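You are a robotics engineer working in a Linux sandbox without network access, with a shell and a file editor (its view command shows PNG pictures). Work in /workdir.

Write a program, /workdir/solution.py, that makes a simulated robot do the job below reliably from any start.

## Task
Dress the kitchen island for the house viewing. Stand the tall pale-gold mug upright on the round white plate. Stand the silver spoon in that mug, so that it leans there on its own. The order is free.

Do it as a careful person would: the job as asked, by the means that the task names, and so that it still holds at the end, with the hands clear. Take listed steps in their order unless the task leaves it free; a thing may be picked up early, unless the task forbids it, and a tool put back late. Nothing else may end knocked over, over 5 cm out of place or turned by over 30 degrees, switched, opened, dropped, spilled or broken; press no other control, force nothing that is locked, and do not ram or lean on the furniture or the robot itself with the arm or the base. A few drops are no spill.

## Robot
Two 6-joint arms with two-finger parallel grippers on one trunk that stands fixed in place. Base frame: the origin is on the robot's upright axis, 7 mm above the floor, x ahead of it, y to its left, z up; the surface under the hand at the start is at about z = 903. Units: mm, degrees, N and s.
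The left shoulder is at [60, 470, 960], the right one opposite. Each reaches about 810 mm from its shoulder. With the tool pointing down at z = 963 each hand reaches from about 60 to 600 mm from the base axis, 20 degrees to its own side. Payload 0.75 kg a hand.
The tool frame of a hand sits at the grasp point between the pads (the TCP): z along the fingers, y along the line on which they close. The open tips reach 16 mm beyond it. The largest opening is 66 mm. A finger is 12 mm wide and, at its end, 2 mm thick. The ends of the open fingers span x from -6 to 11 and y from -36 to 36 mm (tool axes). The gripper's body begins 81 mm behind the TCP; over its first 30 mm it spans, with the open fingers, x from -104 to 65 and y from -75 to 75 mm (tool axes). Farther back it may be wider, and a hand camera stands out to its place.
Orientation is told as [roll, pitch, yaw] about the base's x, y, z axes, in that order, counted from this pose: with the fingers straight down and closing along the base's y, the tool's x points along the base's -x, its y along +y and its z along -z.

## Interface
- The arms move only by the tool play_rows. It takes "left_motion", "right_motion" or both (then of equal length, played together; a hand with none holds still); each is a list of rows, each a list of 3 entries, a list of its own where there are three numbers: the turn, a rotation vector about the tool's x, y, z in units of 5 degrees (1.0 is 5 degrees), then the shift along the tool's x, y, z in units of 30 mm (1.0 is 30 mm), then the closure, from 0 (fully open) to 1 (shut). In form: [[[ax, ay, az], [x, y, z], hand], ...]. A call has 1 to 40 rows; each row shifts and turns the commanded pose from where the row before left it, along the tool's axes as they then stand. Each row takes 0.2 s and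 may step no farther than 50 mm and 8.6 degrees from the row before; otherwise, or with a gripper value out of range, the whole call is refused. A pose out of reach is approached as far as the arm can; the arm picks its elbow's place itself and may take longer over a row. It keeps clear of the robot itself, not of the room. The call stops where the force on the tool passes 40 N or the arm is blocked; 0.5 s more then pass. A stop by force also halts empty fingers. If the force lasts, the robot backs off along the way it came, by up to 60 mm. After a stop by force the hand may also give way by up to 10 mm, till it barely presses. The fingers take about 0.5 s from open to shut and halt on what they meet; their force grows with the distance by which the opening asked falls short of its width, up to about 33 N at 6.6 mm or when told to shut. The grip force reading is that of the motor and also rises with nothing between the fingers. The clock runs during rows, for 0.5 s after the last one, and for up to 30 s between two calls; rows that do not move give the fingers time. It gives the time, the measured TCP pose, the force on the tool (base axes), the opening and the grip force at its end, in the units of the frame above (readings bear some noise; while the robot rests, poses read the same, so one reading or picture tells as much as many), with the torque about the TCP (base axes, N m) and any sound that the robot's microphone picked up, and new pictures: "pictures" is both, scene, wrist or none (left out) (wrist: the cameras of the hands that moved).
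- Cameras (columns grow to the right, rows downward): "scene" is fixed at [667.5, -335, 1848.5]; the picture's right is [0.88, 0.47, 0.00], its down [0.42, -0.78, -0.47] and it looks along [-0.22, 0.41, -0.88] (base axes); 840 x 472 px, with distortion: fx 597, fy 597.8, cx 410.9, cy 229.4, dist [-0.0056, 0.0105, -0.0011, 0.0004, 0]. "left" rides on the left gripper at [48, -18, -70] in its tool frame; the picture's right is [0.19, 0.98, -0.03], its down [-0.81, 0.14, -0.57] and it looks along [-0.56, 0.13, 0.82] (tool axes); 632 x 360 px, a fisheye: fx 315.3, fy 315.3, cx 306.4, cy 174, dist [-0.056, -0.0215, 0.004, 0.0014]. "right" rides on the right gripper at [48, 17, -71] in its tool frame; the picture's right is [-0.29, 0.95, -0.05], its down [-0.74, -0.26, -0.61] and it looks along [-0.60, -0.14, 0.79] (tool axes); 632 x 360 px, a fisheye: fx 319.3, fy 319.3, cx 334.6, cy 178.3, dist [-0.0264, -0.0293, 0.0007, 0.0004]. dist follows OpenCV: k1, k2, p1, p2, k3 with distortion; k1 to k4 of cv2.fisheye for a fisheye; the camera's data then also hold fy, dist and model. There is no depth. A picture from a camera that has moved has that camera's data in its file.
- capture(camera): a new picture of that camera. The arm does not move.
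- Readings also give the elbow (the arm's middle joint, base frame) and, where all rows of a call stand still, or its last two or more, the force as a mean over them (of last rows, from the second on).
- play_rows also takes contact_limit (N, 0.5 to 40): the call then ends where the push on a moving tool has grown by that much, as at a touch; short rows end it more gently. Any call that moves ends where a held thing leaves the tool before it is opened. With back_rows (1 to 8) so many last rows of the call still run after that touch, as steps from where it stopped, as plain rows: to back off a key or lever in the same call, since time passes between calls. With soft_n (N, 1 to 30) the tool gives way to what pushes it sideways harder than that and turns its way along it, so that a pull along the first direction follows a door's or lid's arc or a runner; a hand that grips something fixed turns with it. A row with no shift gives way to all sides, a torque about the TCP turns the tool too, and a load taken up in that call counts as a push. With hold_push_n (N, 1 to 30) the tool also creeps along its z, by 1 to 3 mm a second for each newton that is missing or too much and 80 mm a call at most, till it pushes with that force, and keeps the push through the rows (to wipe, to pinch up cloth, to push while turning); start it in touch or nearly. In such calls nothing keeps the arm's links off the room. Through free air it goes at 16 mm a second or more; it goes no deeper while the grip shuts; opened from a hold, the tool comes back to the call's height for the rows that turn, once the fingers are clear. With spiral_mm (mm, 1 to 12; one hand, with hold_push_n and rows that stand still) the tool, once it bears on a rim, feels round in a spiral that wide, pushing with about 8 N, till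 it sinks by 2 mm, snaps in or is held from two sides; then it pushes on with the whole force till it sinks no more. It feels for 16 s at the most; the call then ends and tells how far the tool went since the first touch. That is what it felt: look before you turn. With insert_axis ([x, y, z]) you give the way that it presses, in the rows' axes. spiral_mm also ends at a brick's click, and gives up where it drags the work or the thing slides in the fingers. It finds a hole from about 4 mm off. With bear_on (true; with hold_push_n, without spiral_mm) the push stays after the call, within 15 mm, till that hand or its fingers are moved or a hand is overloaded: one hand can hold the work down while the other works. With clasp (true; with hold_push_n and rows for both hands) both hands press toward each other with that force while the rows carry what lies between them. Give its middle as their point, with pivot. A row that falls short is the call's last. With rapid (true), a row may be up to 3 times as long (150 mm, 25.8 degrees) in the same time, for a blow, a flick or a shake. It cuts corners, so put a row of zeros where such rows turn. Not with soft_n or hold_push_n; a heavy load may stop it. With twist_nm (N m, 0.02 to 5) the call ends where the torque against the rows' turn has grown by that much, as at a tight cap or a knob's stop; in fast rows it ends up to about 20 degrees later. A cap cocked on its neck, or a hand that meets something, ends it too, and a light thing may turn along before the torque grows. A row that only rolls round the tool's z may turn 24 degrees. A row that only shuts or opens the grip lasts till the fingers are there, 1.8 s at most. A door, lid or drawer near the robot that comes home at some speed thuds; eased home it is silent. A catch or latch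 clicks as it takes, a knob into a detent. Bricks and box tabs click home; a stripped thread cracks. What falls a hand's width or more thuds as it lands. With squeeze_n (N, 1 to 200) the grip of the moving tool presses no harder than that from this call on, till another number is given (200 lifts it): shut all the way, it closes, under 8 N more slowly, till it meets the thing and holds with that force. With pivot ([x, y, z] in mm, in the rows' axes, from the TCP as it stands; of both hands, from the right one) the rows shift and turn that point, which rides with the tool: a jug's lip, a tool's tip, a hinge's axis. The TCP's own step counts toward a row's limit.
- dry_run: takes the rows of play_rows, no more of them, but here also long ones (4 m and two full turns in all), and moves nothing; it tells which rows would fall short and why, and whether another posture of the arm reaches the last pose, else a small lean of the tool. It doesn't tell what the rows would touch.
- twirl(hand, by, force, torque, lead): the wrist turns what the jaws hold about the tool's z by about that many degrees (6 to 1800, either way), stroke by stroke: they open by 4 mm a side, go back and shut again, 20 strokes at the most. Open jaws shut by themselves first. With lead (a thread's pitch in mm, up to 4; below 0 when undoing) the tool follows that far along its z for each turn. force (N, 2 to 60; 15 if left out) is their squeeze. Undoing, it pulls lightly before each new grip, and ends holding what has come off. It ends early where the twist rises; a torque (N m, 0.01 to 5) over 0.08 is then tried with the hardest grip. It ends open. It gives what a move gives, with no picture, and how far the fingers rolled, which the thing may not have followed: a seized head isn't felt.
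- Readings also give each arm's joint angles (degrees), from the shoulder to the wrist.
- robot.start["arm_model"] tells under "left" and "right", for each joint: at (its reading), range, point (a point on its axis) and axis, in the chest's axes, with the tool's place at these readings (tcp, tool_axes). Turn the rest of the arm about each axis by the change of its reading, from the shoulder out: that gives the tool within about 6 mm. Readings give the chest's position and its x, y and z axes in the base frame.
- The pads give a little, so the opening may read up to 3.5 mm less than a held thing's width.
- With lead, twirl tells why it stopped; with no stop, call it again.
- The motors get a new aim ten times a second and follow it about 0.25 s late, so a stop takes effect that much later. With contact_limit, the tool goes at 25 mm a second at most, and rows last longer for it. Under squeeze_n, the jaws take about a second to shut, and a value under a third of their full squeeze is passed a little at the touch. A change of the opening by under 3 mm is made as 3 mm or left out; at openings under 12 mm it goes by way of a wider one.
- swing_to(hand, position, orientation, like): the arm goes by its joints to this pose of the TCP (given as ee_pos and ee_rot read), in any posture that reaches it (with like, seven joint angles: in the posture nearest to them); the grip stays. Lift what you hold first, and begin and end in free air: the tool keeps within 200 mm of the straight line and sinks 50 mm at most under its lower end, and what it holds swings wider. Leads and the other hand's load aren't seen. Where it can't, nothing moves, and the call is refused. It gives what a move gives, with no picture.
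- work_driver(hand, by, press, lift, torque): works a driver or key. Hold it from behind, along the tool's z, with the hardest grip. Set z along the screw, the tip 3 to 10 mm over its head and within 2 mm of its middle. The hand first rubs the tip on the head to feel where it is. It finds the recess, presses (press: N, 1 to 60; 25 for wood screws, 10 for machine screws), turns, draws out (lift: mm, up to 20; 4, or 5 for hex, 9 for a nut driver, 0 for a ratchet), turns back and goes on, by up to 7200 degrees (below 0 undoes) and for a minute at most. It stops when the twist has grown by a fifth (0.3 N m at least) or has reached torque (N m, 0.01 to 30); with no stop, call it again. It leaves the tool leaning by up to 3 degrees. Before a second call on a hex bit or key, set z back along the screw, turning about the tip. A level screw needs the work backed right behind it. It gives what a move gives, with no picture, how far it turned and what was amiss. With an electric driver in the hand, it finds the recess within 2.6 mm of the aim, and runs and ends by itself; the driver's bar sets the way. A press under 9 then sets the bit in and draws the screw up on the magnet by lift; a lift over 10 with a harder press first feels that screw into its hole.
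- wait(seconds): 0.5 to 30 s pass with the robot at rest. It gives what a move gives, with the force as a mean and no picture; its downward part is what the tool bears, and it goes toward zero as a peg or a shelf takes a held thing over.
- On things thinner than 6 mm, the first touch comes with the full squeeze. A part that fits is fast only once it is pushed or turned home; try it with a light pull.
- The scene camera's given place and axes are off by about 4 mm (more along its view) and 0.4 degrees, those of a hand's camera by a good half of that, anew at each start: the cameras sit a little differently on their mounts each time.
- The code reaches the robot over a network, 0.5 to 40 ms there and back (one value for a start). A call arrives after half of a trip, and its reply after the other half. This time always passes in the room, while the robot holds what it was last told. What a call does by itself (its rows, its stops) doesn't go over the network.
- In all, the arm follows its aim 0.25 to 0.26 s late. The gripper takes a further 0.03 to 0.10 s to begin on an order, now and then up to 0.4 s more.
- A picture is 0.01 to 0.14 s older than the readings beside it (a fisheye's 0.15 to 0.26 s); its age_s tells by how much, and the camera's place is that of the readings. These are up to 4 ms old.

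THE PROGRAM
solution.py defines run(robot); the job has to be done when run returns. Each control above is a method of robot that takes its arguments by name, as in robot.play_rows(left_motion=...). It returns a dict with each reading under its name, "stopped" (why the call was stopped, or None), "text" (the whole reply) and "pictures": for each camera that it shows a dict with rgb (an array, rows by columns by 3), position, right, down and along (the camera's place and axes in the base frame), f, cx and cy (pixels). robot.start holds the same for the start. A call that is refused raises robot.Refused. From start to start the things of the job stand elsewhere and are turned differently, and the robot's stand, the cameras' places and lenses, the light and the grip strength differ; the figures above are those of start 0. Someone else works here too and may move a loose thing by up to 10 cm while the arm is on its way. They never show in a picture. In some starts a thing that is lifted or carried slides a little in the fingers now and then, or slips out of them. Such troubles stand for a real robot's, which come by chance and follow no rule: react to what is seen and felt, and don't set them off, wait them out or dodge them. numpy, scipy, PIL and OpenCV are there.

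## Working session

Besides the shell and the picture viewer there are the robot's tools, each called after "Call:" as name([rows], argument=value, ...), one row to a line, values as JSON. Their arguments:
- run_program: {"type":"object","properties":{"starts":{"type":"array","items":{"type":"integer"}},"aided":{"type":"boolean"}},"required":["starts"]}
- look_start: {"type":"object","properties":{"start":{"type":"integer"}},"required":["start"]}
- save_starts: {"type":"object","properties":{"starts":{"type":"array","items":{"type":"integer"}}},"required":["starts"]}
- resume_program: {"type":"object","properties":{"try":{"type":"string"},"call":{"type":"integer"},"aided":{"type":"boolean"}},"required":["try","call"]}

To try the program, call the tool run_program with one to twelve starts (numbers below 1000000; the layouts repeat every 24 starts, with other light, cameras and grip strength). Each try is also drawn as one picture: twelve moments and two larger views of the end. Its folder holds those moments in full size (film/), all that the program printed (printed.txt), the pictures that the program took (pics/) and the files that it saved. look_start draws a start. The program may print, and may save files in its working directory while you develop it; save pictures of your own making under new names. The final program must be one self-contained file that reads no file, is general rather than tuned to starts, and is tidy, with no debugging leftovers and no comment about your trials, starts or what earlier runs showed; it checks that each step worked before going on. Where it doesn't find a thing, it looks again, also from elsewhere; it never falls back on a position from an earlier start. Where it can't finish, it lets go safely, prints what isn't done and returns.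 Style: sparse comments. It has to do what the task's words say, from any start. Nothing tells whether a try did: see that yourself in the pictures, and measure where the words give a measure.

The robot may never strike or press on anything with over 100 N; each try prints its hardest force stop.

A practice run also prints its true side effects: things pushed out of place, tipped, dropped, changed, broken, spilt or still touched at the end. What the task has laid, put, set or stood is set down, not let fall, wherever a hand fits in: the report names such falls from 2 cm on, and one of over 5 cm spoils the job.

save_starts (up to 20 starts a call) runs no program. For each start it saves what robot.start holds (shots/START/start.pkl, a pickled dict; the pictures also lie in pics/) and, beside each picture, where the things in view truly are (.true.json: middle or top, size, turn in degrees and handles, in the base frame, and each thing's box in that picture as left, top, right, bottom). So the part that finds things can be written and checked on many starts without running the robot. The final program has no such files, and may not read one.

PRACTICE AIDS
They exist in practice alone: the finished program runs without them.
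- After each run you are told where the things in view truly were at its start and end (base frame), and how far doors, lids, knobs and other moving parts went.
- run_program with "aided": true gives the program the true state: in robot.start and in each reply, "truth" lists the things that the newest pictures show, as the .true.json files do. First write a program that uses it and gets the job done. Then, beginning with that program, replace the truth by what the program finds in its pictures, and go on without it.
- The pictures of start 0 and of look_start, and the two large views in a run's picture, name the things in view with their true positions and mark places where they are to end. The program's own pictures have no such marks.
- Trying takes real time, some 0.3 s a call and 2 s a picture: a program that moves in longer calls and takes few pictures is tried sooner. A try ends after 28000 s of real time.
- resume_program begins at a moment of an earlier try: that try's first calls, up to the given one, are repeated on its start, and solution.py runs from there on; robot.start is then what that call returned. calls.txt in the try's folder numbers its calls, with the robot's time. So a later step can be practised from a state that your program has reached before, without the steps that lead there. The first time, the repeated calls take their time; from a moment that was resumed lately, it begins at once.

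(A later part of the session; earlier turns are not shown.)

```bash
cd /workdir && ls -la . dev && cat dev/a_geom.py
```

```text
.:
total 32
drwxr-xr-x  7 agent agent 4096 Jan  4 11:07 .
drwxr-xr-x 22 root  root  4096 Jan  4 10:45 ..
drwxr-xr-x  2 agent agent 4096 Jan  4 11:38 dev
drwxr-xr-x  2 agent agent 4096 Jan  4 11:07 pics
drwxr-xr-x 20 agent agent 4096 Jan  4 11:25 runs
drwxr-xr-x 82 agent agent 4096 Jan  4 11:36 shots
-rw-r--r--  1 agent agent 3557 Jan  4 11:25 solution.py
drwxr-xr-x  3 agent agent 4096 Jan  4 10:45 start0

dev:
total 84
drwxr-xr-x 2 agent agent  4096 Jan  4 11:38 .
drwxr-xr-x 7 agent agent  4096 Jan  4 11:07 ..
-rw-r--r-- 1 agent agent  3589 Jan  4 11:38 a_geom.py
-rw-r--r-- 1 agent agent 16994 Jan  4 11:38 b_vision.py
-rw-r--r-- 1 agent agent  2869 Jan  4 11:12 base0.py
-rw-r--r-- 1 agent agent   824 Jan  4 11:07 e1.py
-rw-r--r-- 1 agent agent  1754 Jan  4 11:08 e2.py
-rw-r--r-- 1 agent agent  1321 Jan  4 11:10 e3.py
-rw-r--r-- 1 agent agent  1712 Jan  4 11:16 e4.py
-rw-r--r-- 1 agent agent  1688 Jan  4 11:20 e5.py
-rw-r--r-- 1 agent agent  1309 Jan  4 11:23 e6.py
-rw-r--r-- 1 agent agent   690 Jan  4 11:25 e7.py
-rw-r--r-- 1 agent agent  1420 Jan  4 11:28 lagfit.py
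-rw-r--r-- 1 agent agent  2722 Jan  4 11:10 shape.py
-rw-r--r-- 1 agent agent   991 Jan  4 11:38 t1.py
-rw-r--r-- 1 agent agent   904 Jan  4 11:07 tools.py
-rw-r--r-- 1 agent agent  1203 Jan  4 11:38 vt.py
"""Stand the mug on the plate and the spoon in the mug. Units: mm and degrees."""
import cv2
import numpy as np
from scipy.spatial.transform import Rotation

HANDS = ("left", "right")
SIDE = {"left": 1, "right": -1}
UP = np.array([0.0, 0.0, 1.0])
TOOL_DOWN = np.diag([-1.0, 1.0, -1.0])
UPPER_ARM, FOREARM, HAND, CRANK = 305.94, 300.0, 200.0, 11.31
FULL_OPENING = 66.0


class Setback(Exception):
    """A step did not work; the scene has to be looked at afresh."""


# ---------------------------------------------------------------- geometry

def unit(v):
    v = np.asarray(v, float)
    return v / (np.linalg.norm(v, axis=-1, keepdims=True) + 1e-12)


def wrap(a):
    return (a + 180.0) % 360.0 - 180.0


def heading(a):
    a = np.radians(a)
    return np.stack([np.cos(a), np.sin(a), 0 * a], -1)


def bearing(v):
    return np.degrees(np.arctan2(v[1], v[0]))


def rot_z(a):
    c, s = np.cos(np.radians(a)), np.sin(np.radians(a))
    return np.array([[c, -s, 0], [s, c, 0], [0, 0, 1]])


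def rot_y(a):
    c, s = np.cos(np.radians(a)), np.sin(np.radians(a))
    return np.array([[c, 0, s], [0, 1, 0], [-s, 0, c]])


def rot(v):
    return cv2.Rodrigues(np.radians(np.asarray(v, float)))[0]


def rotvec(R):
    return Rotation.from_matrix(R).as_rotvec(degrees=True)


def aim(azimuth, pitch):
    """Tool axes with the fingers pointing along azimuth, pitch below level."""
    return rot_z(azimuth) @ rot_y(90 + pitch)


def shoulder(hand):
    return np.array([60.0, 470.0 * SIDE[hand], 960.0])


def elbow(hand, q):
    return shoulder(hand) + UPPER_ARM * (rot_z(q[0]) @ rot_y(q[1] + CRANK))[:, 2]


def forward(hand, q):
    F = rot_z(q[0]) @ rot_y(q[1] + q[2])
    R = F @ rot_z(q[3]) @ rot_y(q[4]) @ rot_z(q[5])
    return elbow(hand, q) + FOREARM * F[:, 2] + HAND * R[:, 2], R


def inverse(hand, p, R):
    """Joint angles, signed as the right arm's; a pose too far off gives a straight arm."""
    w = p - HAND * R[:, 2] - shoulder(hand)
    d = np.linalg.norm(w)
    lift, bend = np.degrees(np.arccos(np.clip(
        [(UPPER_ARM ** 2 + d * d - FOREARM ** 2) / (2 * UPPER_ARM * d),
         (d * d - UPPER_ARM ** 2 - FOREARM ** 2) / (2 * UPPER_ARM * FOREARM)], -1, 1)))
    q = [bearing(w), np.degrees(np.arccos(w[2] / d)) - lift - CRANK, bend + CRANK]
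    W = (rot_z(q[0]) @ rot_y(q[1] + q[2])).T @ R
    return np.array(q + [bearing(W[:, 2]), np.degrees(np.arccos(np.clip(W[2, 2], -1, 1))),
                         bearing([-W[2, 0], W[2, 1]])])


def box(xs, ys, zs, n=3):
    axes = [np.linspace(lo, hi, n) for lo, hi in (xs, ys, zs)]
    return np.stack(np.meshgrid(*axes), -1).reshape(-1, 3)


def finger_hulls(opening):
    sections = [box((-3, 9), (-1, 3), (16, 18)), box((-9, 17), (0, 15), (-12, -10)),
                box((-15, 27), (0, 27), (-36, -34)), box((-20, 34), (0, 40), (-62, -48))]
    points = np.vstack(sections) + [0, opening / 2, 0]
    return [points, points * [1, -1, 1]]


HAND_HULLS = [box((-35, 35), (-75, 75), (-111, -62), 4), box((30, 65), (-35, 35), (-111, -62)),
              box((-135, -35), (-35, 35), (-150, -75), 4), box((-40, 40), (-40, 40), (-235, -111), 4)]


def arm_hulls(hand, p, R, opening):
    """Point clouds whose convex hulls cover the fingers, the hand and the two long links."""
    hulls = [p + h @ R.T for h in finger_hulls(opening) + HAND_HULLS]
    joints = [p - HAND * R[:, 2], elbow(hand, inverse(hand, p, R)), shoulder(hand)]
    girth = box((-30, 30), (-30, 30), (-30, 30), 2)
    return hulls + [(np.linspace(a, b, 7)[:, None] + girth).reshape(-1, 3)
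                    for a, b in zip(joints, joints[1:])]
```

```bash
cd /workdir && cat dev/b_vision.py
```

```text
# ------------------------------------------------- shapes, at nominal size

MUG_HEIGHT, MUG_RIM, MUG_FOOT, MUG_FLOOR = 154.0, 43.0, 30.3, 7.0
MUG_HANDLE = np.array([(41, 44.5), (47, 47), (55, 52), (65, 62), (72, 76), (75.5, 92), (73.5, 106),
                       (66, 118), (55, 123.5), (47, 121.5)])
PLATE_RADIUS, PLATE_HEIGHT, PLATE_FLOOR = 100.0, 19.0, 6.5
# Along the spoon from the middle of its bowl: station, half width, height when lying.
SPOON_TIP, SPOON_END = 35.0, -165.0
SPOON_STEM = np.array([(-161, 6.8, 2.5), (-140, 6.6, 3.5), (-92, 4.8, 9), (-48, 3, 14)])

# Places in the vector of estimates. Things: x, y, yaw, size in percent; hands: shift and turn.
TABLE, MUG, PLATE, SPOON, LIFT, LEAN = 0, 1, 5, 9, 13, slice(14, 16)
ERROR = {"left": slice(16, 22), "right": slice(22, 28)}
YAW, SIZE = 2, 3


def frame_of(x, thing):
    """Origin, axes and scale of a thing."""
    origin, R = np.array([x[thing], x[thing + 1], x[TABLE]]), rot_z(x[thing + YAW])
    if thing == MUG:
        origin, R = origin + x[LIFT] * UP, rot([*x[LEAN], 0]) @ R
    return origin, R, x[thing + SIZE] / 100


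def to_world(x, thing, local):
    origin, R, scale = frame_of(x, thing)
    return origin + scale * np.asarray(local, float) @ R.T


def to_local(x, thing, points):
    origin, R, scale = frame_of(x, thing)
    return (points - origin) @ R / scale


def mug_radius(z):
    return MUG_FOOT + (MUG_RIM - MUG_FOOT) * z / MUG_HEIGHT


def behind_mug(points, eye):
    """Which points (mug's frame) its body hides from the eye."""
    rays = points[:, None] + unit(eye - points)[:, None] * np.arange(0, 400, 6.0)[:, None]
    z = rays[..., 2]
    inside = np.hypot(rays[..., 0], rays[..., 1]) < mug_radius(z) + 3
    return (inside & (z > 0) & (z < MUG_HEIGHT + 3)).any(1)


def arc(radius, z, angles):
    return heading(angles) * radius + z * UP, heading(angles + 90)


def body_outline(eye):
    facing = bearing(eye)
    half = np.degrees(np.arccos(min(1.0, mug_radius(eye[2]) / np.hypot(*eye[:2]))))
    if eye[2] > MUG_HEIGHT:
        parts = [arc(MUG_RIM, MUG_HEIGHT - 1, facing + np.linspace(half + 5, 355 - half, 26)),
                 arc(MUG_RIM - 4, MUG_HEIGHT, facing + np.linspace(-70, 70, 14))]
    else:
        parts = [arc(MUG_RIM - 0.5, MUG_HEIGHT, facing + np.linspace(-half, half, 20) * 0.85)]
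    if half > 15:
        parts.append(arc(MUG_FOOT - 1, 1, facing + np.linspace(-half, half, 12) * 0.8))
        z = np.linspace(8, MUG_HEIGHT - 8, 16 if half > 45 else 6)[:, None]
        for out in heading(facing + np.array([-half, half])):
            line = out * mug_radius(z) + z * UP
            parts.append((line, unit(np.gradient(line, axis=0))))
    return [np.vstack(column) for column in zip(*parts)]


def handle_outline(eye):
    knots = np.arange(len(MUG_HANDLE))
    r, z = (np.interp(np.arange(0, knots[-1] + 0.1, 0.5), knots, c) for c in MUG_HANDLE.T)
    spine = np.c_[r, 0 * r, z]
    along = unit(np.gradient(spine, axis=0))
    section = np.array([4.2, 7.2, 4.2])
    rise = section * unit(section * np.cross(along, eye - spine))
    points, along = np.vstack([spine + rise, spine - rise]), np.vstack([along, along])
    shown = ~behind_mug(points, eye)
    return points[shown], along[shown]


def spoon_outline():
    a = np.radians(np.linspace(-155, 155, 26))
    lines = [np.c_[SPOON_TIP * np.cos(a), 21 * np.sin(a) * (1 - 0.08 * np.cos(a)), 14 + 3 * np.cos(a)]]
    s = np.linspace(SPOON_STEM[0, 0], SPOON_STEM[-1, 0], 18)
    width, z = (np.interp(s, SPOON_STEM[:, 0], c) for c in SPOON_STEM.T[1:])
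    lines += [np.c_[s, width, z], np.c_[s, -width, z],
              np.linspace([SPOON_END, -3.5, 2], [SPOON_END, 3.5, 2], 5)]
    return np.vstack(lines), np.vstack([unit(np.gradient(line, axis=0)) for line in lines])


def outline(x, thing, eye, handle=True):
    """Points and tangents, in the thing's frame, of the edges that show from the eye."""
    eye_at_mug = to_local(x, MUG, eye)
    if thing == MUG:
        parts = [body_outline(eye_at_mug)] + ([handle_outline(eye_at_mug)] if handle else [])
        return [np.vstack(column) for column in zip(*parts)]
    if thing == PLATE:
        points, along = arc(PLATE_RADIUS, PLATE_HEIGHT, np.arange(0, 360, 6.0))
    else:
        points, along = spoon_outline()
    shown = ~behind_mug(to_local(x, MUG, to_world(x, thing, points)), eye_at_mug)
    return points[shown], along[shown]


# ---------------------------------------------------------------- pictures

def sample(image, uv):
    uv = np.asarray(uv, np.float32)
    flat = uv.reshape(-1, uv.shape[-2], 2)
    out = cv2.remap(image, flat[..., 0], flat[..., 1], cv2.INTER_LINEAR)
    return out.reshape(uv.shape[:-1] + image.shape[2:])


def edge_tensor(lab):
    """Per pixel: the colour gradient's power, and its direction as a doubled angle."""
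    gx, gy = (cv2.Sobel(lab, cv2.CV_32F, *d, scale=1 / 8) for d in ((1, 0), (0, 1)))
    return np.dstack([(gx * gx + gy * gy).sum(2), (gx * gx - gy * gy).sum(2), 2 * (gx * gy).sum(2)])


def doubled(normal):
    nx, ny = normal[..., 0], normal[..., 1]
    return np.stack([nx * nx - ny * ny, 2 * nx * ny], -1)


class View:
    """One picture with its camera, its edges, and the parts of it that the robot leaves free."""

    def __init__(self, name, picture, arms, x):
        self.name, self.lens = name, picture
        self.position = np.array(picture["position"], float)
        self.axes = np.array([picture[k] for k in ("right", "down", "along")], float)
        self.pivot = arms[name][0] if name in arms else None
        lab = cv2.cvtColor(np.float32(picture["rgb"]) / 255, cv2.COLOR_RGB2Lab)
        self.lab = cv2.GaussianBlur(lab * np.float32([1, 1.4, 1.4]), (0, 0), 0.8)
        self.free = np.zeros(lab.shape[:2], np.float32)
        self.free[3:-3, 3:-3] = 1
        if name in arms:
            v, u = np.indices(lab.shape[:2])
            self.free[np.hypot(u - picture["cx"], v - picture["cy"]) > 0.92 * picture["f"]] = 0
        for hand, (p, R, opening) in arms.items():
            error = x[ERROR[hand]]
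            hulls = arm_hulls(hand, p + error[:3], rot(error[3:]) @ R, opening)
            for hull in hulls[:2] if hand == name else hulls:
                self.cover(self.free, x, hull)
        self.tensor = edge_tensor(self.lab)
        self.grain = float(np.clip(4 * np.median(self.tensor[..., 0]), 0.35, 3.0))
        field = self.tensor[..., 1:] * (self.free / (self.tensor[..., 0] + self.grain))[..., None]
        self.field = cv2.GaussianBlur(field, (0, 0), 1.2 if self.pivot is None else 2.0)

    def cover(self, mask, x, hull):
        eye, axes = self.camera(x)
        hull = hull[unit(hull - eye) @ axes[2] > (0.5 if self.pivot is None else 0.05)]
        if len(hull) > 2:
            cv2.fillConvexPoly(mask, cv2.convexHull(np.int32(self.project(x, hull).round())), 0)

    def camera(self, x):
        if self.pivot is None:
            return self.position, self.axes
        error = x[ERROR[self.name]]
        E = rot(error[3:])
        return self.pivot + error[:3] + E @ (self.position - self.pivot), self.axes @ E.T

    def project(self, x, points):
        eye, axes = self.camera(x)
        a, b, depth = np.moveaxis((points - eye) @ axes.T, -1, 0)
        k = self.lens["dist"]
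        if self.lens["model"] == "fisheye":
            r = np.hypot(a, b) + 1e-9
            t = np.arctan2(r, depth)
            s = np.minimum(t, 1.2) ** 2
            gain = t * (1 + s * (k[0] + s * (k[1] + s * (k[2] + s * k[3])))) / r
            u, v = a * gain, b * gain
        else:
            a, b = a / np.maximum(depth, 1), b / np.maximum(depth, 1)
            s = np.minimum(a * a + b * b, 1.0)
            gain = 1 + s * (k[0] + s * (k[1] + s * k[4]))
            u = a * gain + 2 * k[2] * a * b + k[3] * (s + 2 * a * a)
            v = b * gain + 2 * k[3] * a * b + k[2] * (s + 2 * b * b)
        return np.stack([self.lens["f"] * u + self.lens["cx"], self.lens["fy"] * v + self.lens["cy"]], -1)

    def trace(self, x, thing, handle=True):
        """A thing's outline: its own points, their pixels and the normals there."""
        local, along = outline(x, thing, self.camera(x)[0], handle)
        uv = self.project(x, to_world(x, thing, local))
        tangent = unit(self.project(x, to_world(x, thing, local + along)) - uv)
        return local, uv, tangent[:, ::-1] * [-1, 1]

    def nearest_edges(self, uv, normal, reach, darker_outside=False):
        """Along each normal: the offset of the likeliest edge, and how well it fits (0 to 1)."""
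        steps = np.arange(-2.5 * reach - 1, 2.5 * reach + 1.1, 0.25)
        where = uv[:, None] + steps[:, None] * normal[:, None]
        tensor = sample(self.tensor, where)
        across = (tensor[..., 1:] * doubled(normal)[:, None]).sum(2)
        power = cv2.GaussianBlur(tensor[..., 0] + across, (7, 1), 1.5)
        crest = (power >= np.roll(power, 1, 1)) & (power > np.roll(power, -1, 1))
        crest[:, [0, -1]] = False
        if darker_outside:
            crest &= np.gradient(sample(self.lab, where)[..., 0], axis=1) < 0
        fit = np.maximum(across, 0) / (tensor[..., 0] + self.grain) * crest * sample(self.free, where)
        fit *= np.exp(-0.5 * (steps / reach) ** 2)
        best = (fit * np.maximum(power, 0) ** 0.15).argmax(1)
        return steps[best], fit[np.arange(len(uv)), best]

    def candidates(self, x, thing, count=4):
        """Likely places of a thing, from the picture laid flat at the height of its rim."""
        z = x[TABLE] + {MUG: MUG_HEIGHT * x[MUG + SIZE] / 100, PLATE: PLATE_HEIGHT, SPOON: 12}[thing]
        grid = np.stack(np.meshgrid(np.arange(200, 1000, 2.0), np.arange(-850, 1000, 2.0), [z]), -1)[:, :, 0]
        uv, free = self.project(x, grid), self.free.copy()
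        if thing == SPOON:
            ring = heading(np.arange(0, 360, 20.0))
            self.cover(free, x, to_world(x, MUG, np.vstack([ring * 38, ring * 50 + MUG_HEIGHT * UP])))
        tensor = edge_tensor(sample(self.lab, uv))
        tensor *= (sample(free, uv) / (tensor[..., 0] + 2 * self.grain))[..., None]
        offsets = np.dstack(np.meshgrid(*[np.arange(-126, 127, 2.0)] * 2))
        r = np.linalg.norm(offsets, axis=2)
        if thing == SPOON:
            bowl, around = r < 20, (r > 42) & (r < 62)
            score = cv2.filter2D(tensor[..., 0], -1, bowl / bowl.sum() - around / around.sum())
        else:
            score = 0
            for radius in np.arange(34, 50, 3) if thing == MUG else np.arange(84, 122, 3):
                ring = np.exp(-0.5 * ((r - radius) / 1.5) ** 2)
                kernel = doubled(unit(offsets)) * (ring / ring.sum())[..., None]
                score = np.maximum(score, sum(cv2.filter2D(tensor[..., i + 1], -1, kernel[..., i])
                                              for i in (0, 1)))
        places = []
        for _ in range(count):
            row, column = np.unravel_index(score.argmax(), score.shape)
            places.append(grid[row, column, :2])
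            cv2.circle(score, (int(column), int(row)), 15, -1, -1)
        return places


class Belief:
    """Estimates of the things and of the hands' pose errors, with their covariance."""

    HAND_SPREAD = np.array([8, 8, 8, 3, 3, 3.0])

    def __init__(self, x=None, cov=None):
        if x is None:
            x = np.r_[908, [-2000, 0, 0, 97], [-2000, 0, 0, 100], [-2000, 0, 0, 94], np.zeros(15)]
            cov = np.diag(np.r_[8, [1, 1, 1, 6], [1, 1, 1, 8], [1, 1, 1, 6], 0.1, 0.2, 0.2,
                                self.HAND_SPREAD, self.HAND_SPREAD] ** 2)
        self.x, self.cov, self.score = x.astype(float), cov.copy(), 0.0

    def copy(self):
        return Belief(self.x, self.cov)

    def reset(self, index, values, spreads):
        index = np.arange(index, index + len(values))
        self.x[index] = values
        self.cov[index, :] = self.cov[:, index] = 0
        self.cov[index, index] = np.square(spreads)
        return self

    def loosen(self, index, spreads):
        index = np.arange(index, index + len(spreads))
        self.cov[index, index] += np.square(spreads)
        return self

    def spread(self, index):
        return np.sqrt(self.cov[index, index])

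    def jacobian(self, view, thing, local, x):
        active = [TABLE, *range(thing, thing + 4)]
        active += range(LIFT, LEAN.stop) if thing == MUG else []
        active += range(len(x))[ERROR[view.name]] if view.name in ERROR else []
        uv = view.project(x, to_world(x, thing, local))
        J = np.zeros(uv.shape + x.shape)
        for i in active:
            y = x.copy()
            y[i] += 0.05
            J[..., i] = (view.project(y, to_world(y, thing, local)) - uv) / 0.05
        return J

    def refined(self, view, thing, x, handle=True):
        """The belief after snapping the outline, from x on, to the picture's edges."""
        prior, result = np.linalg.inv(self.cov), self.copy()
        blur = 1.0 if view.pivot is None else 1.5
        for reach in blur * np.array([4, 3, 2.5, 2, 1.5, 1.5, 1.2]):
            local, uv, normal = view.trace(x, thing, handle)
            if len(uv) < 15:
                return self.copy()
            offset, fit = view.nearest_edges(uv, normal, reach, thing == PLATE)
            J = np.einsum("nk,nki->ni", normal, self.jacobian(view, thing, local, x))
            weighted = J.T * fit / (1.8 * blur) ** 2
            result.cov = np.linalg.inv(prior + weighted @ J)
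            x = x + result.cov @ (weighted @ offset - prior @ (x - self.x))
        surprise = (x - self.x) @ prior @ (x - self.x)
        shown = max(sample(view.free, uv).sum(), 0.45 * len(uv), 25)
        result.x, result.score = x, fit.sum() / shown - 0.004 * surprise
        return result

    def matched(self, view, thing, handle=True, shapes=40):
        """The best belief from a search of the picture as wide as the present doubt."""
        local, uv, _ = view.trace(self.x, thing, handle)
        if len(uv) < 15 or sample(view.free, uv).sum() < 8:
            return self.copy()
        middle = np.average(local, 0, sample(view.free, uv) + 1e-3)[None]
        if self.spread(thing + YAW) > 30:
            middle[0, :2] = 0
        J = self.jacobian(view, thing, middle, self.x)[0]
        doubt = J @ self.cov @ J.T + np.eye(2)
        gain = self.cov @ J.T @ np.linalg.inv(doubt)
        pitch = 2.0 if view.pivot is None else 3.0
        spans = np.minimum(np.ceil(3.3 * np.sqrt(np.diag(doubt)) / pitch), 35)
        shifts = pitch * np.stack(np.meshgrid(*[np.arange(-n, n + 1) for n in spans]), -1).reshape(-1, 2)
        penalty = 0.006 * ((shifts @ np.linalg.inv(doubt)) * shifts).sum(1)
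        draws = np.random.default_rng(0).standard_normal((shapes, len(self.x)))
        draws = draws @ np.linalg.cholesky(self.cov - gain @ J @ self.cov + 1e-6 * np.eye(len(self.x))).T
        draws[0] = 0
        if self.spread(thing + YAW) > 30:
            draws[:, thing + YAW] = np.linspace(-180, 180, shapes, endpoint=False)
        found = []
        for x in self.x + draws:
            _, uv, normal = view.trace(x, thing, handle)
            if len(uv) >= 15:
                field = sample(view.field, np.float32(uv) + np.float32(shifts[:, None]))
                score = field.reshape(len(shifts), -1) @ np.float32(doubled(normal).ravel()) / len(uv) - penalty
                found.append((score.max(), x + gain @ shifts[score.argmax()]))
        found.sort(key=lambda item: -item[0])
        return best_of(self.refined(view, thing, x, handle) for _, x in found[:6])

    def discovered(self, view, thing):
        """The best belief from a search of the whole picture, wherever the thing was before."""
        tries = []
        for place in view.candidates(self.x, thing):
            guess = self.copy().reset(thing, [*place, 0], [7, 7, 1 if thing == PLATE else 200])
            tries.append(guess.matched(view, thing, False, 120 if thing == SPOON else 10))
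        best = best_of(tries)
        return best.with_handle(view) if thing == MUG else best

    def with_handle(self, view):
        """Turn the mug's handle to where the picture shows it, else to where it would be hidden."""
        yaws, evidence = np.arange(0, 360, 4.0), []
        for yaw in yaws:
            x = self.x.copy()
            x[MUG + YAW] = yaw
            body = len(view.trace(x, MUG, False)[0])
            _, uv, normal = view.trace(x, MUG)
            fit = view.nearest_edges(uv, normal, 1.5 if view.pivot is None else 2.5)[1]
            evidence.append((fit - 0.35 * sample(view.free, uv))[body:].sum())
        odds = np.exp(1.5 * (np.array(evidence) - max(evidence)))
        yaw = bearing(odds @ heading(yaws))
        spread = np.sqrt(np.average(wrap(yaws - yaw) ** 2, weights=odds))
        result = self.copy().reset(MUG + YAW, [yaw], [spread + 5])
        if max(evidence) > 4:
            result = result.refined(view, MUG, result.x)
        result.score = self.score
        return result


def best_of(beliefs):
    return max(beliefs, key=lambda belief: belief.score)
```

```bash
cd /workdir && cat dev/vt.py dev/t1.py dev/tools.py dev/base0.py; ls runs
```

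```text
import sys,pickle,json,time
sys.path.insert(0,'/workdir/dev')
exec(open('/workdir/dev/a_geom.py').read()+open('/workdir/dev/b_vision.py').read())
from tools import tile
np.set_printoptions(precision=1,suppress=True,linewidth=200)
def arms_of(r): return {h:(np.array(r[h+'_ee_pos']),Rotation.from_euler('xyz',r[h+'_ee_rot'],degrees=True).as_matrix()@TOOL_DOWN,r[h+'_width']) for h in HANDS}
def draw(v,x,things,S=1):
    im=v.lens['rgb'][:,:,::-1].copy()
    e=cv2.morphologyEx(v.free,cv2.MORPH_GRADIENT,np.ones((2,2)))>0; im[e]=(255,120,0)
    im=cv2.resize(im,None,fx=S,fy=S,interpolation=cv2.INTER_CUBIC)
    for t in things:
        for u in v.trace(x,t)[1]: cv2.circle(im,tuple(int(a) for a in np.clip((u+.5)*S,-9999,9999)),1,(0,0,255),-1)
    return im
def truth(T):
    g=lambda n:[t for t in T if t['name']==n][0]
    m,p,s=g('latte mug'),g('side plate'),g('spoon')
    ax=np.array(m['centre'])-heading(m['yaw'])*(m['size'][0]-m['size'][1])/2
    sp=np.array(s['centre'])+heading(s['yaw'])*s['size'][0]*65/200
    return np.r_[m['foot_top_z'][0],ax[:2],m['yaw'],m['size'][2]/1.54,p.get('top',p.get('centre'))[:2],0,p['size'][0]*(100.3/118 if 'top' in p else .496),sp[:2],s['yaw'],s['size'][0]/2]
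from vt import *
cv2.setNumThreads(1)
def one(s):
    st=pickle.load(open(f'shots/{s}/start.pkl','rb')); t=truth(json.load(open(f'shots/{s}/pics/000_scene.true.json'))['things'])
    t0=time.time(); b=Belief(); b.reset(0,[t[0]],[1]); v=View('scene',st['pictures']['scene'],arms_of(st),b.x); sc=[]
    for th in (MUG,PLATE,SPOON):
        b=b.discovered(v,th); sc.append(b.score)
    e=b.x[:13]-t; e[[3,11]]=wrap(e[[3,11]])
    cv2.imwrite(f'/tmp/v{s}.png',draw(v,b.x,(MUG,PLATE,SPOON)))
    return np.r_[s,np.array(sc)*100,e[1:],b.spread(3),time.time()-t0]
if __name__=='__main__':
    from multiprocessing import Pool
    R=np.array(Pool(2).map(one,range(int(sys.argv[1]),int(sys.argv[2]))))
    med=np.median(R,0); mad=1.48*np.median(abs(R-med),0)
    print('med',med);print('mad',mad);print('min',R.min(0));print('max',R.max(0))
    for r in R:
        if r[1:4].min()<55 or abs(r[[4,5,8,9,12,13]]).max()>22 or abs(r[6])>2.5*r[16]+3 or abs(r[[7,11,15]]).max()>4 or abs(r[14])>4: print(r)
import numpy as np, cv2, pickle, json, glob
def project(c,P):
    P=np.atleast_2d(P)-c['position']; A=np.array([c['right'],c['down'],c['along']]); Q=P@A.T
    k=c['dist']
    if c['model']=='fisheye':
        r=np.hypot(Q[:,0],Q[:,1])+1e-9; t=np.arctan2(r,Q[:,2]); d=t*(1+k[0]*t**2+k[1]*t**4+k[2]*t**6+k[3]*t**8)
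        x,y=Q[:,0]*d/r,Q[:,1]*d/r
    else:
        a,b=Q[:,0]/Q[:,2],Q[:,1]/Q[:,2]; r2=a*a+b*b; g=1+k[0]*r2+k[1]*r2**2+k[4]*r2**3
        x=a*g+2*k[2]*a*b+k[3]*(r2+2*a*a); y=b*g+k[2]*(r2+2*b*b)+2*k[3]*a*b
    return np.c_[c['f']*x+c['cx'],c['fy']*y+c['cy']]
def tile(ims,n,size=None):
    if size is None: size=(ims[0].shape[1],ims[0].shape[0])
    ims=[cv2.resize(i,size,interpolation=cv2.INTER_AREA if i.shape[1]>size[0] else cv2.INTER_CUBIC) for i in ims]
    while len(ims)%n: ims.append(np.zeros_like(ims[0]))
    return np.vstack([np.hstack(ims[i:i+n]) for i in range(0,len(ims),n)])
import numpy as np, cv2, pickle
from scipy.spatial.transform import Rotation as Rot
R0 = np.diag([-1., 1., -1.])
np.set_printoptions(precision=1, suppress=True, linewidth=200)
def unit(v):
    v=np.asarray(v,float); return v/np.linalg.norm(v)
def rz(a): return Rot.from_euler('z',a,degrees=True).as_matrix()
def ry(a): return Rot.from_euler('y',a,degrees=True).as_matrix()
def aim(az,pitch): return rz(az)@ry(90+pitch)
def hdir(a): return np.array([np.cos(np.radians(a)),np.sin(np.radians(a)),0])
def rv(R): return Rot.from_matrix(R).as_rotvec(degrees=True)
def rm(v): return Rot.from_rotvec(v,degrees=True).as_matrix()
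class Bot:
    def __init__(s,robot):
        s.r=robot; s.last=robot.start; s.log=[('start',robot.start)]
        s.cmd={h:s.pose(h) for h in ('left','right')}
        s.grip={h:0. for h in s.cmd}
    def pose(s,h):
        return np.array(s.last[h+'_ee_pos'],float), Rot.from_euler('xyz',s.last[h+'_ee_rot'],degrees=True).as_matrix()@R0
    def move(s,h,p=None,R=None,grip=None,step=30,turn=7,hold=0,tag='',**kw):
        p0,Ra=s.cmd[h]
        p=p0 if p is None else np.array(p,float); R=Ra if R is None else R
        if grip is not None: s.grip[h]=grip
        w=rv(Ra.T@R)
        n=int(max(1,np.ceil(np.linalg.norm(p-p0)/step),np.ceil(np.linalg.norm(w)/turn)))
        rows=[];Rc=Ra
        for i in range(n):
            rows.append([list(w/n/5),list(Rc.T@(p-p0)/n/30),s.grip[h]]); Rc=Rc@rm(w/n)
        rows+=[[[0,0,0],[0,0,0],s.grip[h]]]*hold
        s.last=s.r.play_rows(**{h+'_motion':rows},**kw); s.log.append((tag,s.last))
        s.cmd[h]=(p,R) if not s.last['stopped'] else s.pose(h)
        pm,Rm=s.pose(h)
        if tag: print(tag,h,'t',s.last['time_s'],'cmd',p,'err',pm-p,rv(Rm@R.T),'F',s.last[h+'_wrist_force'],'w',s.last[h+'_width'],s.last[h+'_finger_force'],'dq',np.delete(s.last[h+'_joint angles'],2)-ik(h,p,R),'mv',ik(h,p,R)-ik(h,p0,Ra),s.last['stopped'])
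        return s.last
    def settle(s,h,p,R,n=4,**kw):
        for i in range(n):
            pm,Rm=s.pose(h); pc,Rc=s.cmd[h]
            if np.linalg.norm(p-pm)<2.5: break
            s.move(h,pc+(p-pm),R@Rm.T@Rc,step=10,turn=3,hold=1)
        return s.move(h,**kw)
    def save(s):
        pickle.dump(s.log,open('log.pkl','wb'))
def thing(rep,name,key='centre'):
    t=rep['truth']
    if isinstance(t,dict): t=t['things']
    for x in t:
        if x['name']==name and key in x: return x
def ik(h,p,R):
    S=np.array([60,470 if h=='left' else -470,960.]); w=p-200*R[:,2]-S
    a=np.degrees(np.arctan2(w[1],w[0])); D=np.linalg.norm(w); U,F=305.94,300.
    q2=np.degrees(np.arccos(w[2]/D)-np.arccos(np.clip((U*U+D*D-F*F)/(2*U*D),-1,1)))-11.31
    q3=np.degrees(np.arccos(np.clip((D*D-U*U-F*F)/(2*U*F),-1,1)))+11.31
    e=Rot.from_matrix((rz(a)@ry(q2+q3)).T@R).as_euler('ZYZ',degrees=True)
    q=np.r_[a,q2,q3,e]
    return q*([-1,1,1,-1,1,-1] if h=='left' else 1)
003_start3
004_start19
005_start19
006_start19
007_start0
007_start18
008_start19
008_start7
008_start9
009_start0
009_start19
010_start19
010_start2
010_start8
010_start9
011_start18
011_start2
011_start21
```

```bash
cd /workdir && cat dev/e5.py dev/e6.py dev/e7.py dev/lagfit.py; cat runs/009_start19/printed.txt; ls runs/009_start19 runs/009_start19/pics; cat runs/010_start19/printed.txt
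```

```text
def run(robot):
    b=Bot(robot)
    def T():
        m=thing(b.last,'latte mug'); p,R=b.pose('left'); print('  mug',np.int_(m['centre']),int(m['yaw']),m['tilt'],'bar',R.T@(m['handles'][0]-p),'z',p[2],b.last['left_width'],b.last['left_finger_force'],b.log[-1][0],(b.last['stopped'] or '')[30:60])
    for pitch,depth,hz in ((22,25,88),(22,10,88),(22,-8,88),(35,20,88)):
        print('  mug pitch',pitch,depth)
        for it in range(3):
            m=thing(b.last,'latte mug')
            d=hdir(m['yaw']); ax=np.array(m['centre'])-d*(m['size'][0]-m['size'][1])/2; ax[2]=m['foot_top_z'][0]; k=m['size'][2]/154
            R=aim(m['yaw']-90,pitch)
            bar=ax+k*(d*74+[0,0,hz])
            g=bar+depth*R[:,2]-4*R[:,0]
            u=-R[:,2]
            b.move('left',g+u*110,R,hold=2,grip=.65,tag='far')
            b.settle('left',g+u*(depth+35),R,hold=2,pictures='wrist',tag='near')
            if thing(b.last,'latte mug')['centre']==m['centre']: break
        if m['tilt']>5: break
        b.settle('left',g,R,pictures='wrist',tag='at');T()
        b.move('left',grip=1,hold=4,pictures='wrist',tag='shut');T()
        for i in range(2):
            b.move('left',b.cmd['left'][0]+[0,0,30],step=5,tag='lift',**({'pictures':'both'} if i==1 else {}));T()
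        if b.last['left_width']<1: break
        p=b.cmd['left'][0]
        b.move('left',p+[150,60,0],step=15,tag='carry');T()
        b.move('left',p,step=15,tag='carry');T()
        b.move('left',g+[0,0,15],step=6,hold=2,tag='down');T()
        b.move('left',g-[0,0,3],R,step=6,hold=2,tag='down');T()
        b.move('left',grip=.65,hold=4,tag='open');T()
        b.move('left',g+u*100,step=10,tag='back');T()
    b.save()
def run(robot):
    b=Bot(robot); h='right'
    def T():
        m=thing(b.last,'spoon'); p,R=b.pose(h); c=R.T@(m['centre']-p); a=R.T@(np.array(m['centre'])-m['handles'][0])
        print('  sp',np.int_(m['centre']),m['tilt'],'in tool',c,np.int_(a),'z',p[2],'F',b.last[h+'_wrist_force'][2],b.last[h+'_width'],b.last[h+'_finger_force'],b.log[-1][0],(b.last['stopped'] or '')[30:60])
    for it in range(3):
        sp=thing(b.last,'spoon')
        d=hdir(sp['yaw']); e=np.array(sp['centre'])-d*(sp['size'][0]/2-20); e[2]=sp['foot_top_z'][0]
        R=aim(sp['yaw'],70)
        g=e-R@[5,0,16]
        b.move(h,g+[0,-40,120],R,hold=2,grip=.4,pictures='wrist',tag='far')
        b.move(h,g+[0,0,45],R,hold=2,pictures='wrist',tag='far')
        if thing(b.last,'spoon')['centre']==sp['centre']: break
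    print('table',g[2])
    b.move(h,g+[0,0,20],step=6,tag='down');T()
    b.move(h,g-[0,0,30],step=3,contact_limit=5,pictures='wrist',tag='touch');T()
    b.move(h,grip=1,hold=4,pictures='wrist',tag='shut');T()
    b.move(h,g+[0,0,40],step=5,pictures='both',tag='lift');T()
    b.move(h,hold=15,tag='wait');T()
    b.move(h,np.array([400,-300,e[2]+130]),aim(70,110),step=15,turn=4,tag='turn');T()
    b.move(h,np.array([350,-300,e[2]+200]),aim(90,130),step=15,turn=4,pictures='both',tag='turn');T()
    b.save()
def run(robot):
    b=Bot(robot); rng=np.random.default_rng(1); D=[]
    for h,s in (('left',1),('right',-1)):
        for c,az,pitch in (((480,330,1180),-10,60),((600,260,1180),-5,30),((700,250,1150),-30,15),((420,420,1130),-80,100)):
            c=np.array(c)*[1,s,1]
            for i in range(14):
                p=c+rng.uniform(-30,30,3); R=rm(rng.uniform(-5,5,3))@aim(az*s,pitch)
                q0=np.delete(b.last[h+'_joint angles'],2); c0=ik(h,*b.cmd[h])
                b.move(h,p,R,step=25 if i==0 else 10,hold=1)
                D.append(np.r_[s,i,q0,c0,np.delete(b.last[h+'_joint angles'],2),ik(h,p,R),ik(h,*b.pose(h)),b.last['stopped'] is not None])
    np.save('lag.npy',D)
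import sys;sys.path.insert(0,'dev')
from base0 import *
from scipy.optimize import least_squares
np.set_printoptions(precision=2)
def fk(h,q):
    q=q*([-1,1,1,-1,1,-1] if h=='left' else 1)
    S=np.array([60,470 if h=='left' else -470,960.]); A=rz(q[0])
    F=A@ry(q[1]+q[2]); R=F@rz(q[3])@ry(q[4])@rz(q[5])
    return S+305.94*(A@ry(q[1]+11.31))[:,2]+300*F[:,2]+200*R[:,2],R
rows=[]
for n in (2,18,21):
    st=pickle.load(open(f'shots/{n}/start.pkl','rb'))
    D=np.load(f'runs/011_start{n}/lag.npy')
    for d in D[D[:,1]>0]:
        h='left' if d[0]>0 else 'right'; m=np.array([-d[0],1,1,-d[0],1,-d[0]])
        p0=np.array(st[h+'_ee_pos']); E=Rot.from_euler('xyz',st[h+'_ee_rot'],degrees=True).as_matrix()
        p,R=fk(h,d[20:26]); rows.append((h,m,p0,E,p,R,d[2:8]*m,d[14:20]*m,d[26:32]*m))
for back,dz in ((200,4),):
    X=[];Y=[]
    for h,m,p0,E,p,R,q0,q,qi in rows:
        pc=p0-back*(E@R0)[:,2]+back*R0[:,2]+[0,0,dz]
        c=ik(h,p,R)*m
        pm,Rm=fk(h,q*m); w=pm-200*Rm[:,2]; r=np.hypot(w[0]-60,abs(w[1])-470)
        X.append(np.r_[q-q0,r/500]);Y.append(qi-c)
    X=np.array(X);Y=np.array(Y); print(back,dz)
    for j in range(6):
        out=[]
        for s in (-1,1):
            k=(X[:,j]*s>.5)&(X[:,j]*s<12); A=np.c_[np.ones(k.sum()),X[k,6]-1]; co=np.linalg.lstsq(A,Y[k,j],rcond=None)[0]; out+=[co,(Y[k,j]-A@co).std().round(2)]
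        if j in (1,2) or (back,dz)==(200,4): print('  J',j+1,*out)
  mug pitch 22 25
  mug [518 148 990] 74 6 bar [-11.8   3.9   2.1] z 994.9 23.5 0.1 at 
  mug [518 153 989] 77 6 bar [-9.9  9.9  0.4] z 994.1 9.8 21.8 shut 
  mug [518 153 992] 76 9 bar [-8.5 10.5  0.8] z 1003.4 8.1 22.1 lift 
  mug [ 518  153 1002] 76 13 bar [-6.3  9.8  0.7] z 1019.1 7.4 22.1 lift 
  mug [ 664  215 1021] 76 12 bar [-2.9  9.4  0.7] z 1040.4 7.4 22.7 carry 
  mug [ 521  153 1009] 76 13 bar [-7.1 10.   0.4] z 1025.3 7.5 21.8 carry 
  mug [517 157 993] 76 9 bar [-8.5  9.2  0.8] z 1006.4 7.5 21.7 down 
  mug [519 158 992] 76 8 bar [-9.6  8.8  0.8] z 1002.4 7.4 22.0 down 
  mug [518 155 993] 75 9 bar [-22.5   6.8  -2.6] z 992.1 22.9 0.0 open 
  mug [495 156 988] 99 0 bar [-6.8 14.  47.9] z 1016.7 23.4 0.2 back 
  mug pitch 22 10
  mug [504 160 988] 85 1 bar [-8.3  3.2  9.7] z 1000.9 23.1 0.0 at 
  mug [504 163 988] 87 1 bar [-6.1  8.3  8.6] z 1001.6 9.8 22.4 shut 
  mug [506 162 991] 89 5 bar [-6.1  8.   8.7] z 1009.7 9.4 21.9 lift 
  mug [ 507  162 1008] 90 9 bar [-5.   8.   8.1] z 1031.3 9.0 22.1 lift 
  mug [ 654  224 1028] 91 7 bar [-2.3  8.2  8.4] z 1052.0 9.0 22.0 carry 
  mug [ 511  161 1014] 91 10 bar [-5.9  8.8  7.9] z 1036.4 8.7 22.4 carry 
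  mug [506 168 993] 92 7 bar [-8.3  7.3  7.3] z 1012.0 8.7 21.7 down 
  mug [510 168 990] 92 4 bar [-9.3  8.1  7.7] z 1004.1 9.0 21.7 down 
  mug [509 168 990] 92 3 bar [-15.8  10.5   6.9] z 996.7 22.8 0.0 open 
  mug [503 170 988] 97 0 bar [-16.3  17.4  93.5] z 1023.9 23.0 0.1 back 
  mug pitch 22 -8
  mug [504 170 988] 94 0 bar [-3.3  1.8  8. ] z 1005.0 23.0 0.0 at 
  mug [504 175 988] 94 1 bar [-2.8  8.3  8.3] z 1004.5 8.8 22.6 shut 
  mug [503 174 990] 93 3 bar [-1.6  8.6  8.8] z 1009.7 8.8 22.3 lift 
  mug [ 504  174 1017] 93 4 bar [-0.1  9.   8.1] z 1037.8 8.8 21.7 lift 
  mug [ 647  236 1034] 93 6 bar [2.6 9.5 8.2] z 1057.4 8.7 21.8 carry 
  mug [ 503  172 1022] 92 7 bar [-0.2  9.6  8.4] z 1043.8 8.7 22.3 carry 
  mug [ 501  176 1000] 92 4 bar [-2.4  8.5  8.5] z 1017.9 8.7 21.3 down 
  mug [503 175 990] 94 5 bar [-4.9  8.   6.3] z 1005.7 7.8 21.9 down 
  mug [503 176 988] 86 1 bar [-6.8  7.3 11.3] z 1003.8 22.6 0.2 open 
  mug [502 177 988] 86 0 bar [-12.7  11.7 106. ] z 1032.5 22.8 0.0 back 
  mug pitch 35 20
  mug [598 199 940] 101 85 bar [21.1 36.2 95.8] z 990.4 22.8 0.1 at 
  mug [598 199 940] 101 85 bar [21.8 37.5 95.7] z 990.8 0.0 16.8 shut 
  mug [598 199 940] 101 85 bar [ 28.   37.9 100.7] z 1000.3 0.0 16.7 lift 
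  mug [598 199 940] 101 85 bar [ 52.9  37.9 117.9] z 1030.4 0.0 17.2 lift 
runs/009_start19:
calls.txt
film
film.png
log.pkl
pics
printed.txt
solution.py

runs/009_start19/pics:
000_left.json
000_left.png
000_right.json
000_right.png
000_scene.json
000_scene.png
004_left.json
004_left.png
007_left.json
007_left.png
008_left.json
008_left.png
011_left.json
011_left.png
011_scene.json
011_scene.png
024_left.json
024_left.png
026_left.json
026_left.png
027_left.json
027_left.png
030_left.json
030_left.png
030_scene.json
030_scene.png
043_left.json
043_left.png
048_left.json
048_left.png
050_left.json
050_left.png
051_left.json
051_left.png
054_left.json
054_left.png
054_scene.json
054_scene.png
068_left.json
068_left.png
073_left.json
073_left.png
078_left.json
078_left.png
080_left.json
080_left.png
081_left.json
081_left.png
084_left.json
084_left.png
084_scene.json
084_scene.png
table 927.7451826492029
  sp [ 488 -241  920] 0 in tool [-61.8   1.4  59.8] [-25   0   8] z 954.2 F 6.9 40.0 0.1 down 
  sp [ 488 -241  920] 0 in tool [-71.6   1.6  33.4] [-25   0   8] z 925.9 F -1.8 39.5 0.0 touch : the force on the tool change
  sp [ 488 -241  920] 0 in tool [-71.6  -2.6  33. ] [-25   0   8] z 926.1 F 0.3 12.1 21.7 shut 
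  sp [ 489 -239  933] 11 in tool [-68.   -5.   46.9] [-23  -1  13] z 954.1 F -9.4 12.0 21.9 lift 
  sp [ 489 -239  933] 12 in tool [-67.9  -5.   47.1] [-23  -1  13] z 954.3 F -10.0 12.0 21.7 wait 
  sp [ 412 -247  977] 44 in tool [-73.8   4.6  44.8] [-24   0  11] z 1044.4 F -8.9 12.0 22.5 turn 
  sp [ 347 -293 1012] 84 in tool [-62.4   3.7  68.1] [-20   0  17] z 1104.2 F -6.0 12.0 21.9 turn 
```

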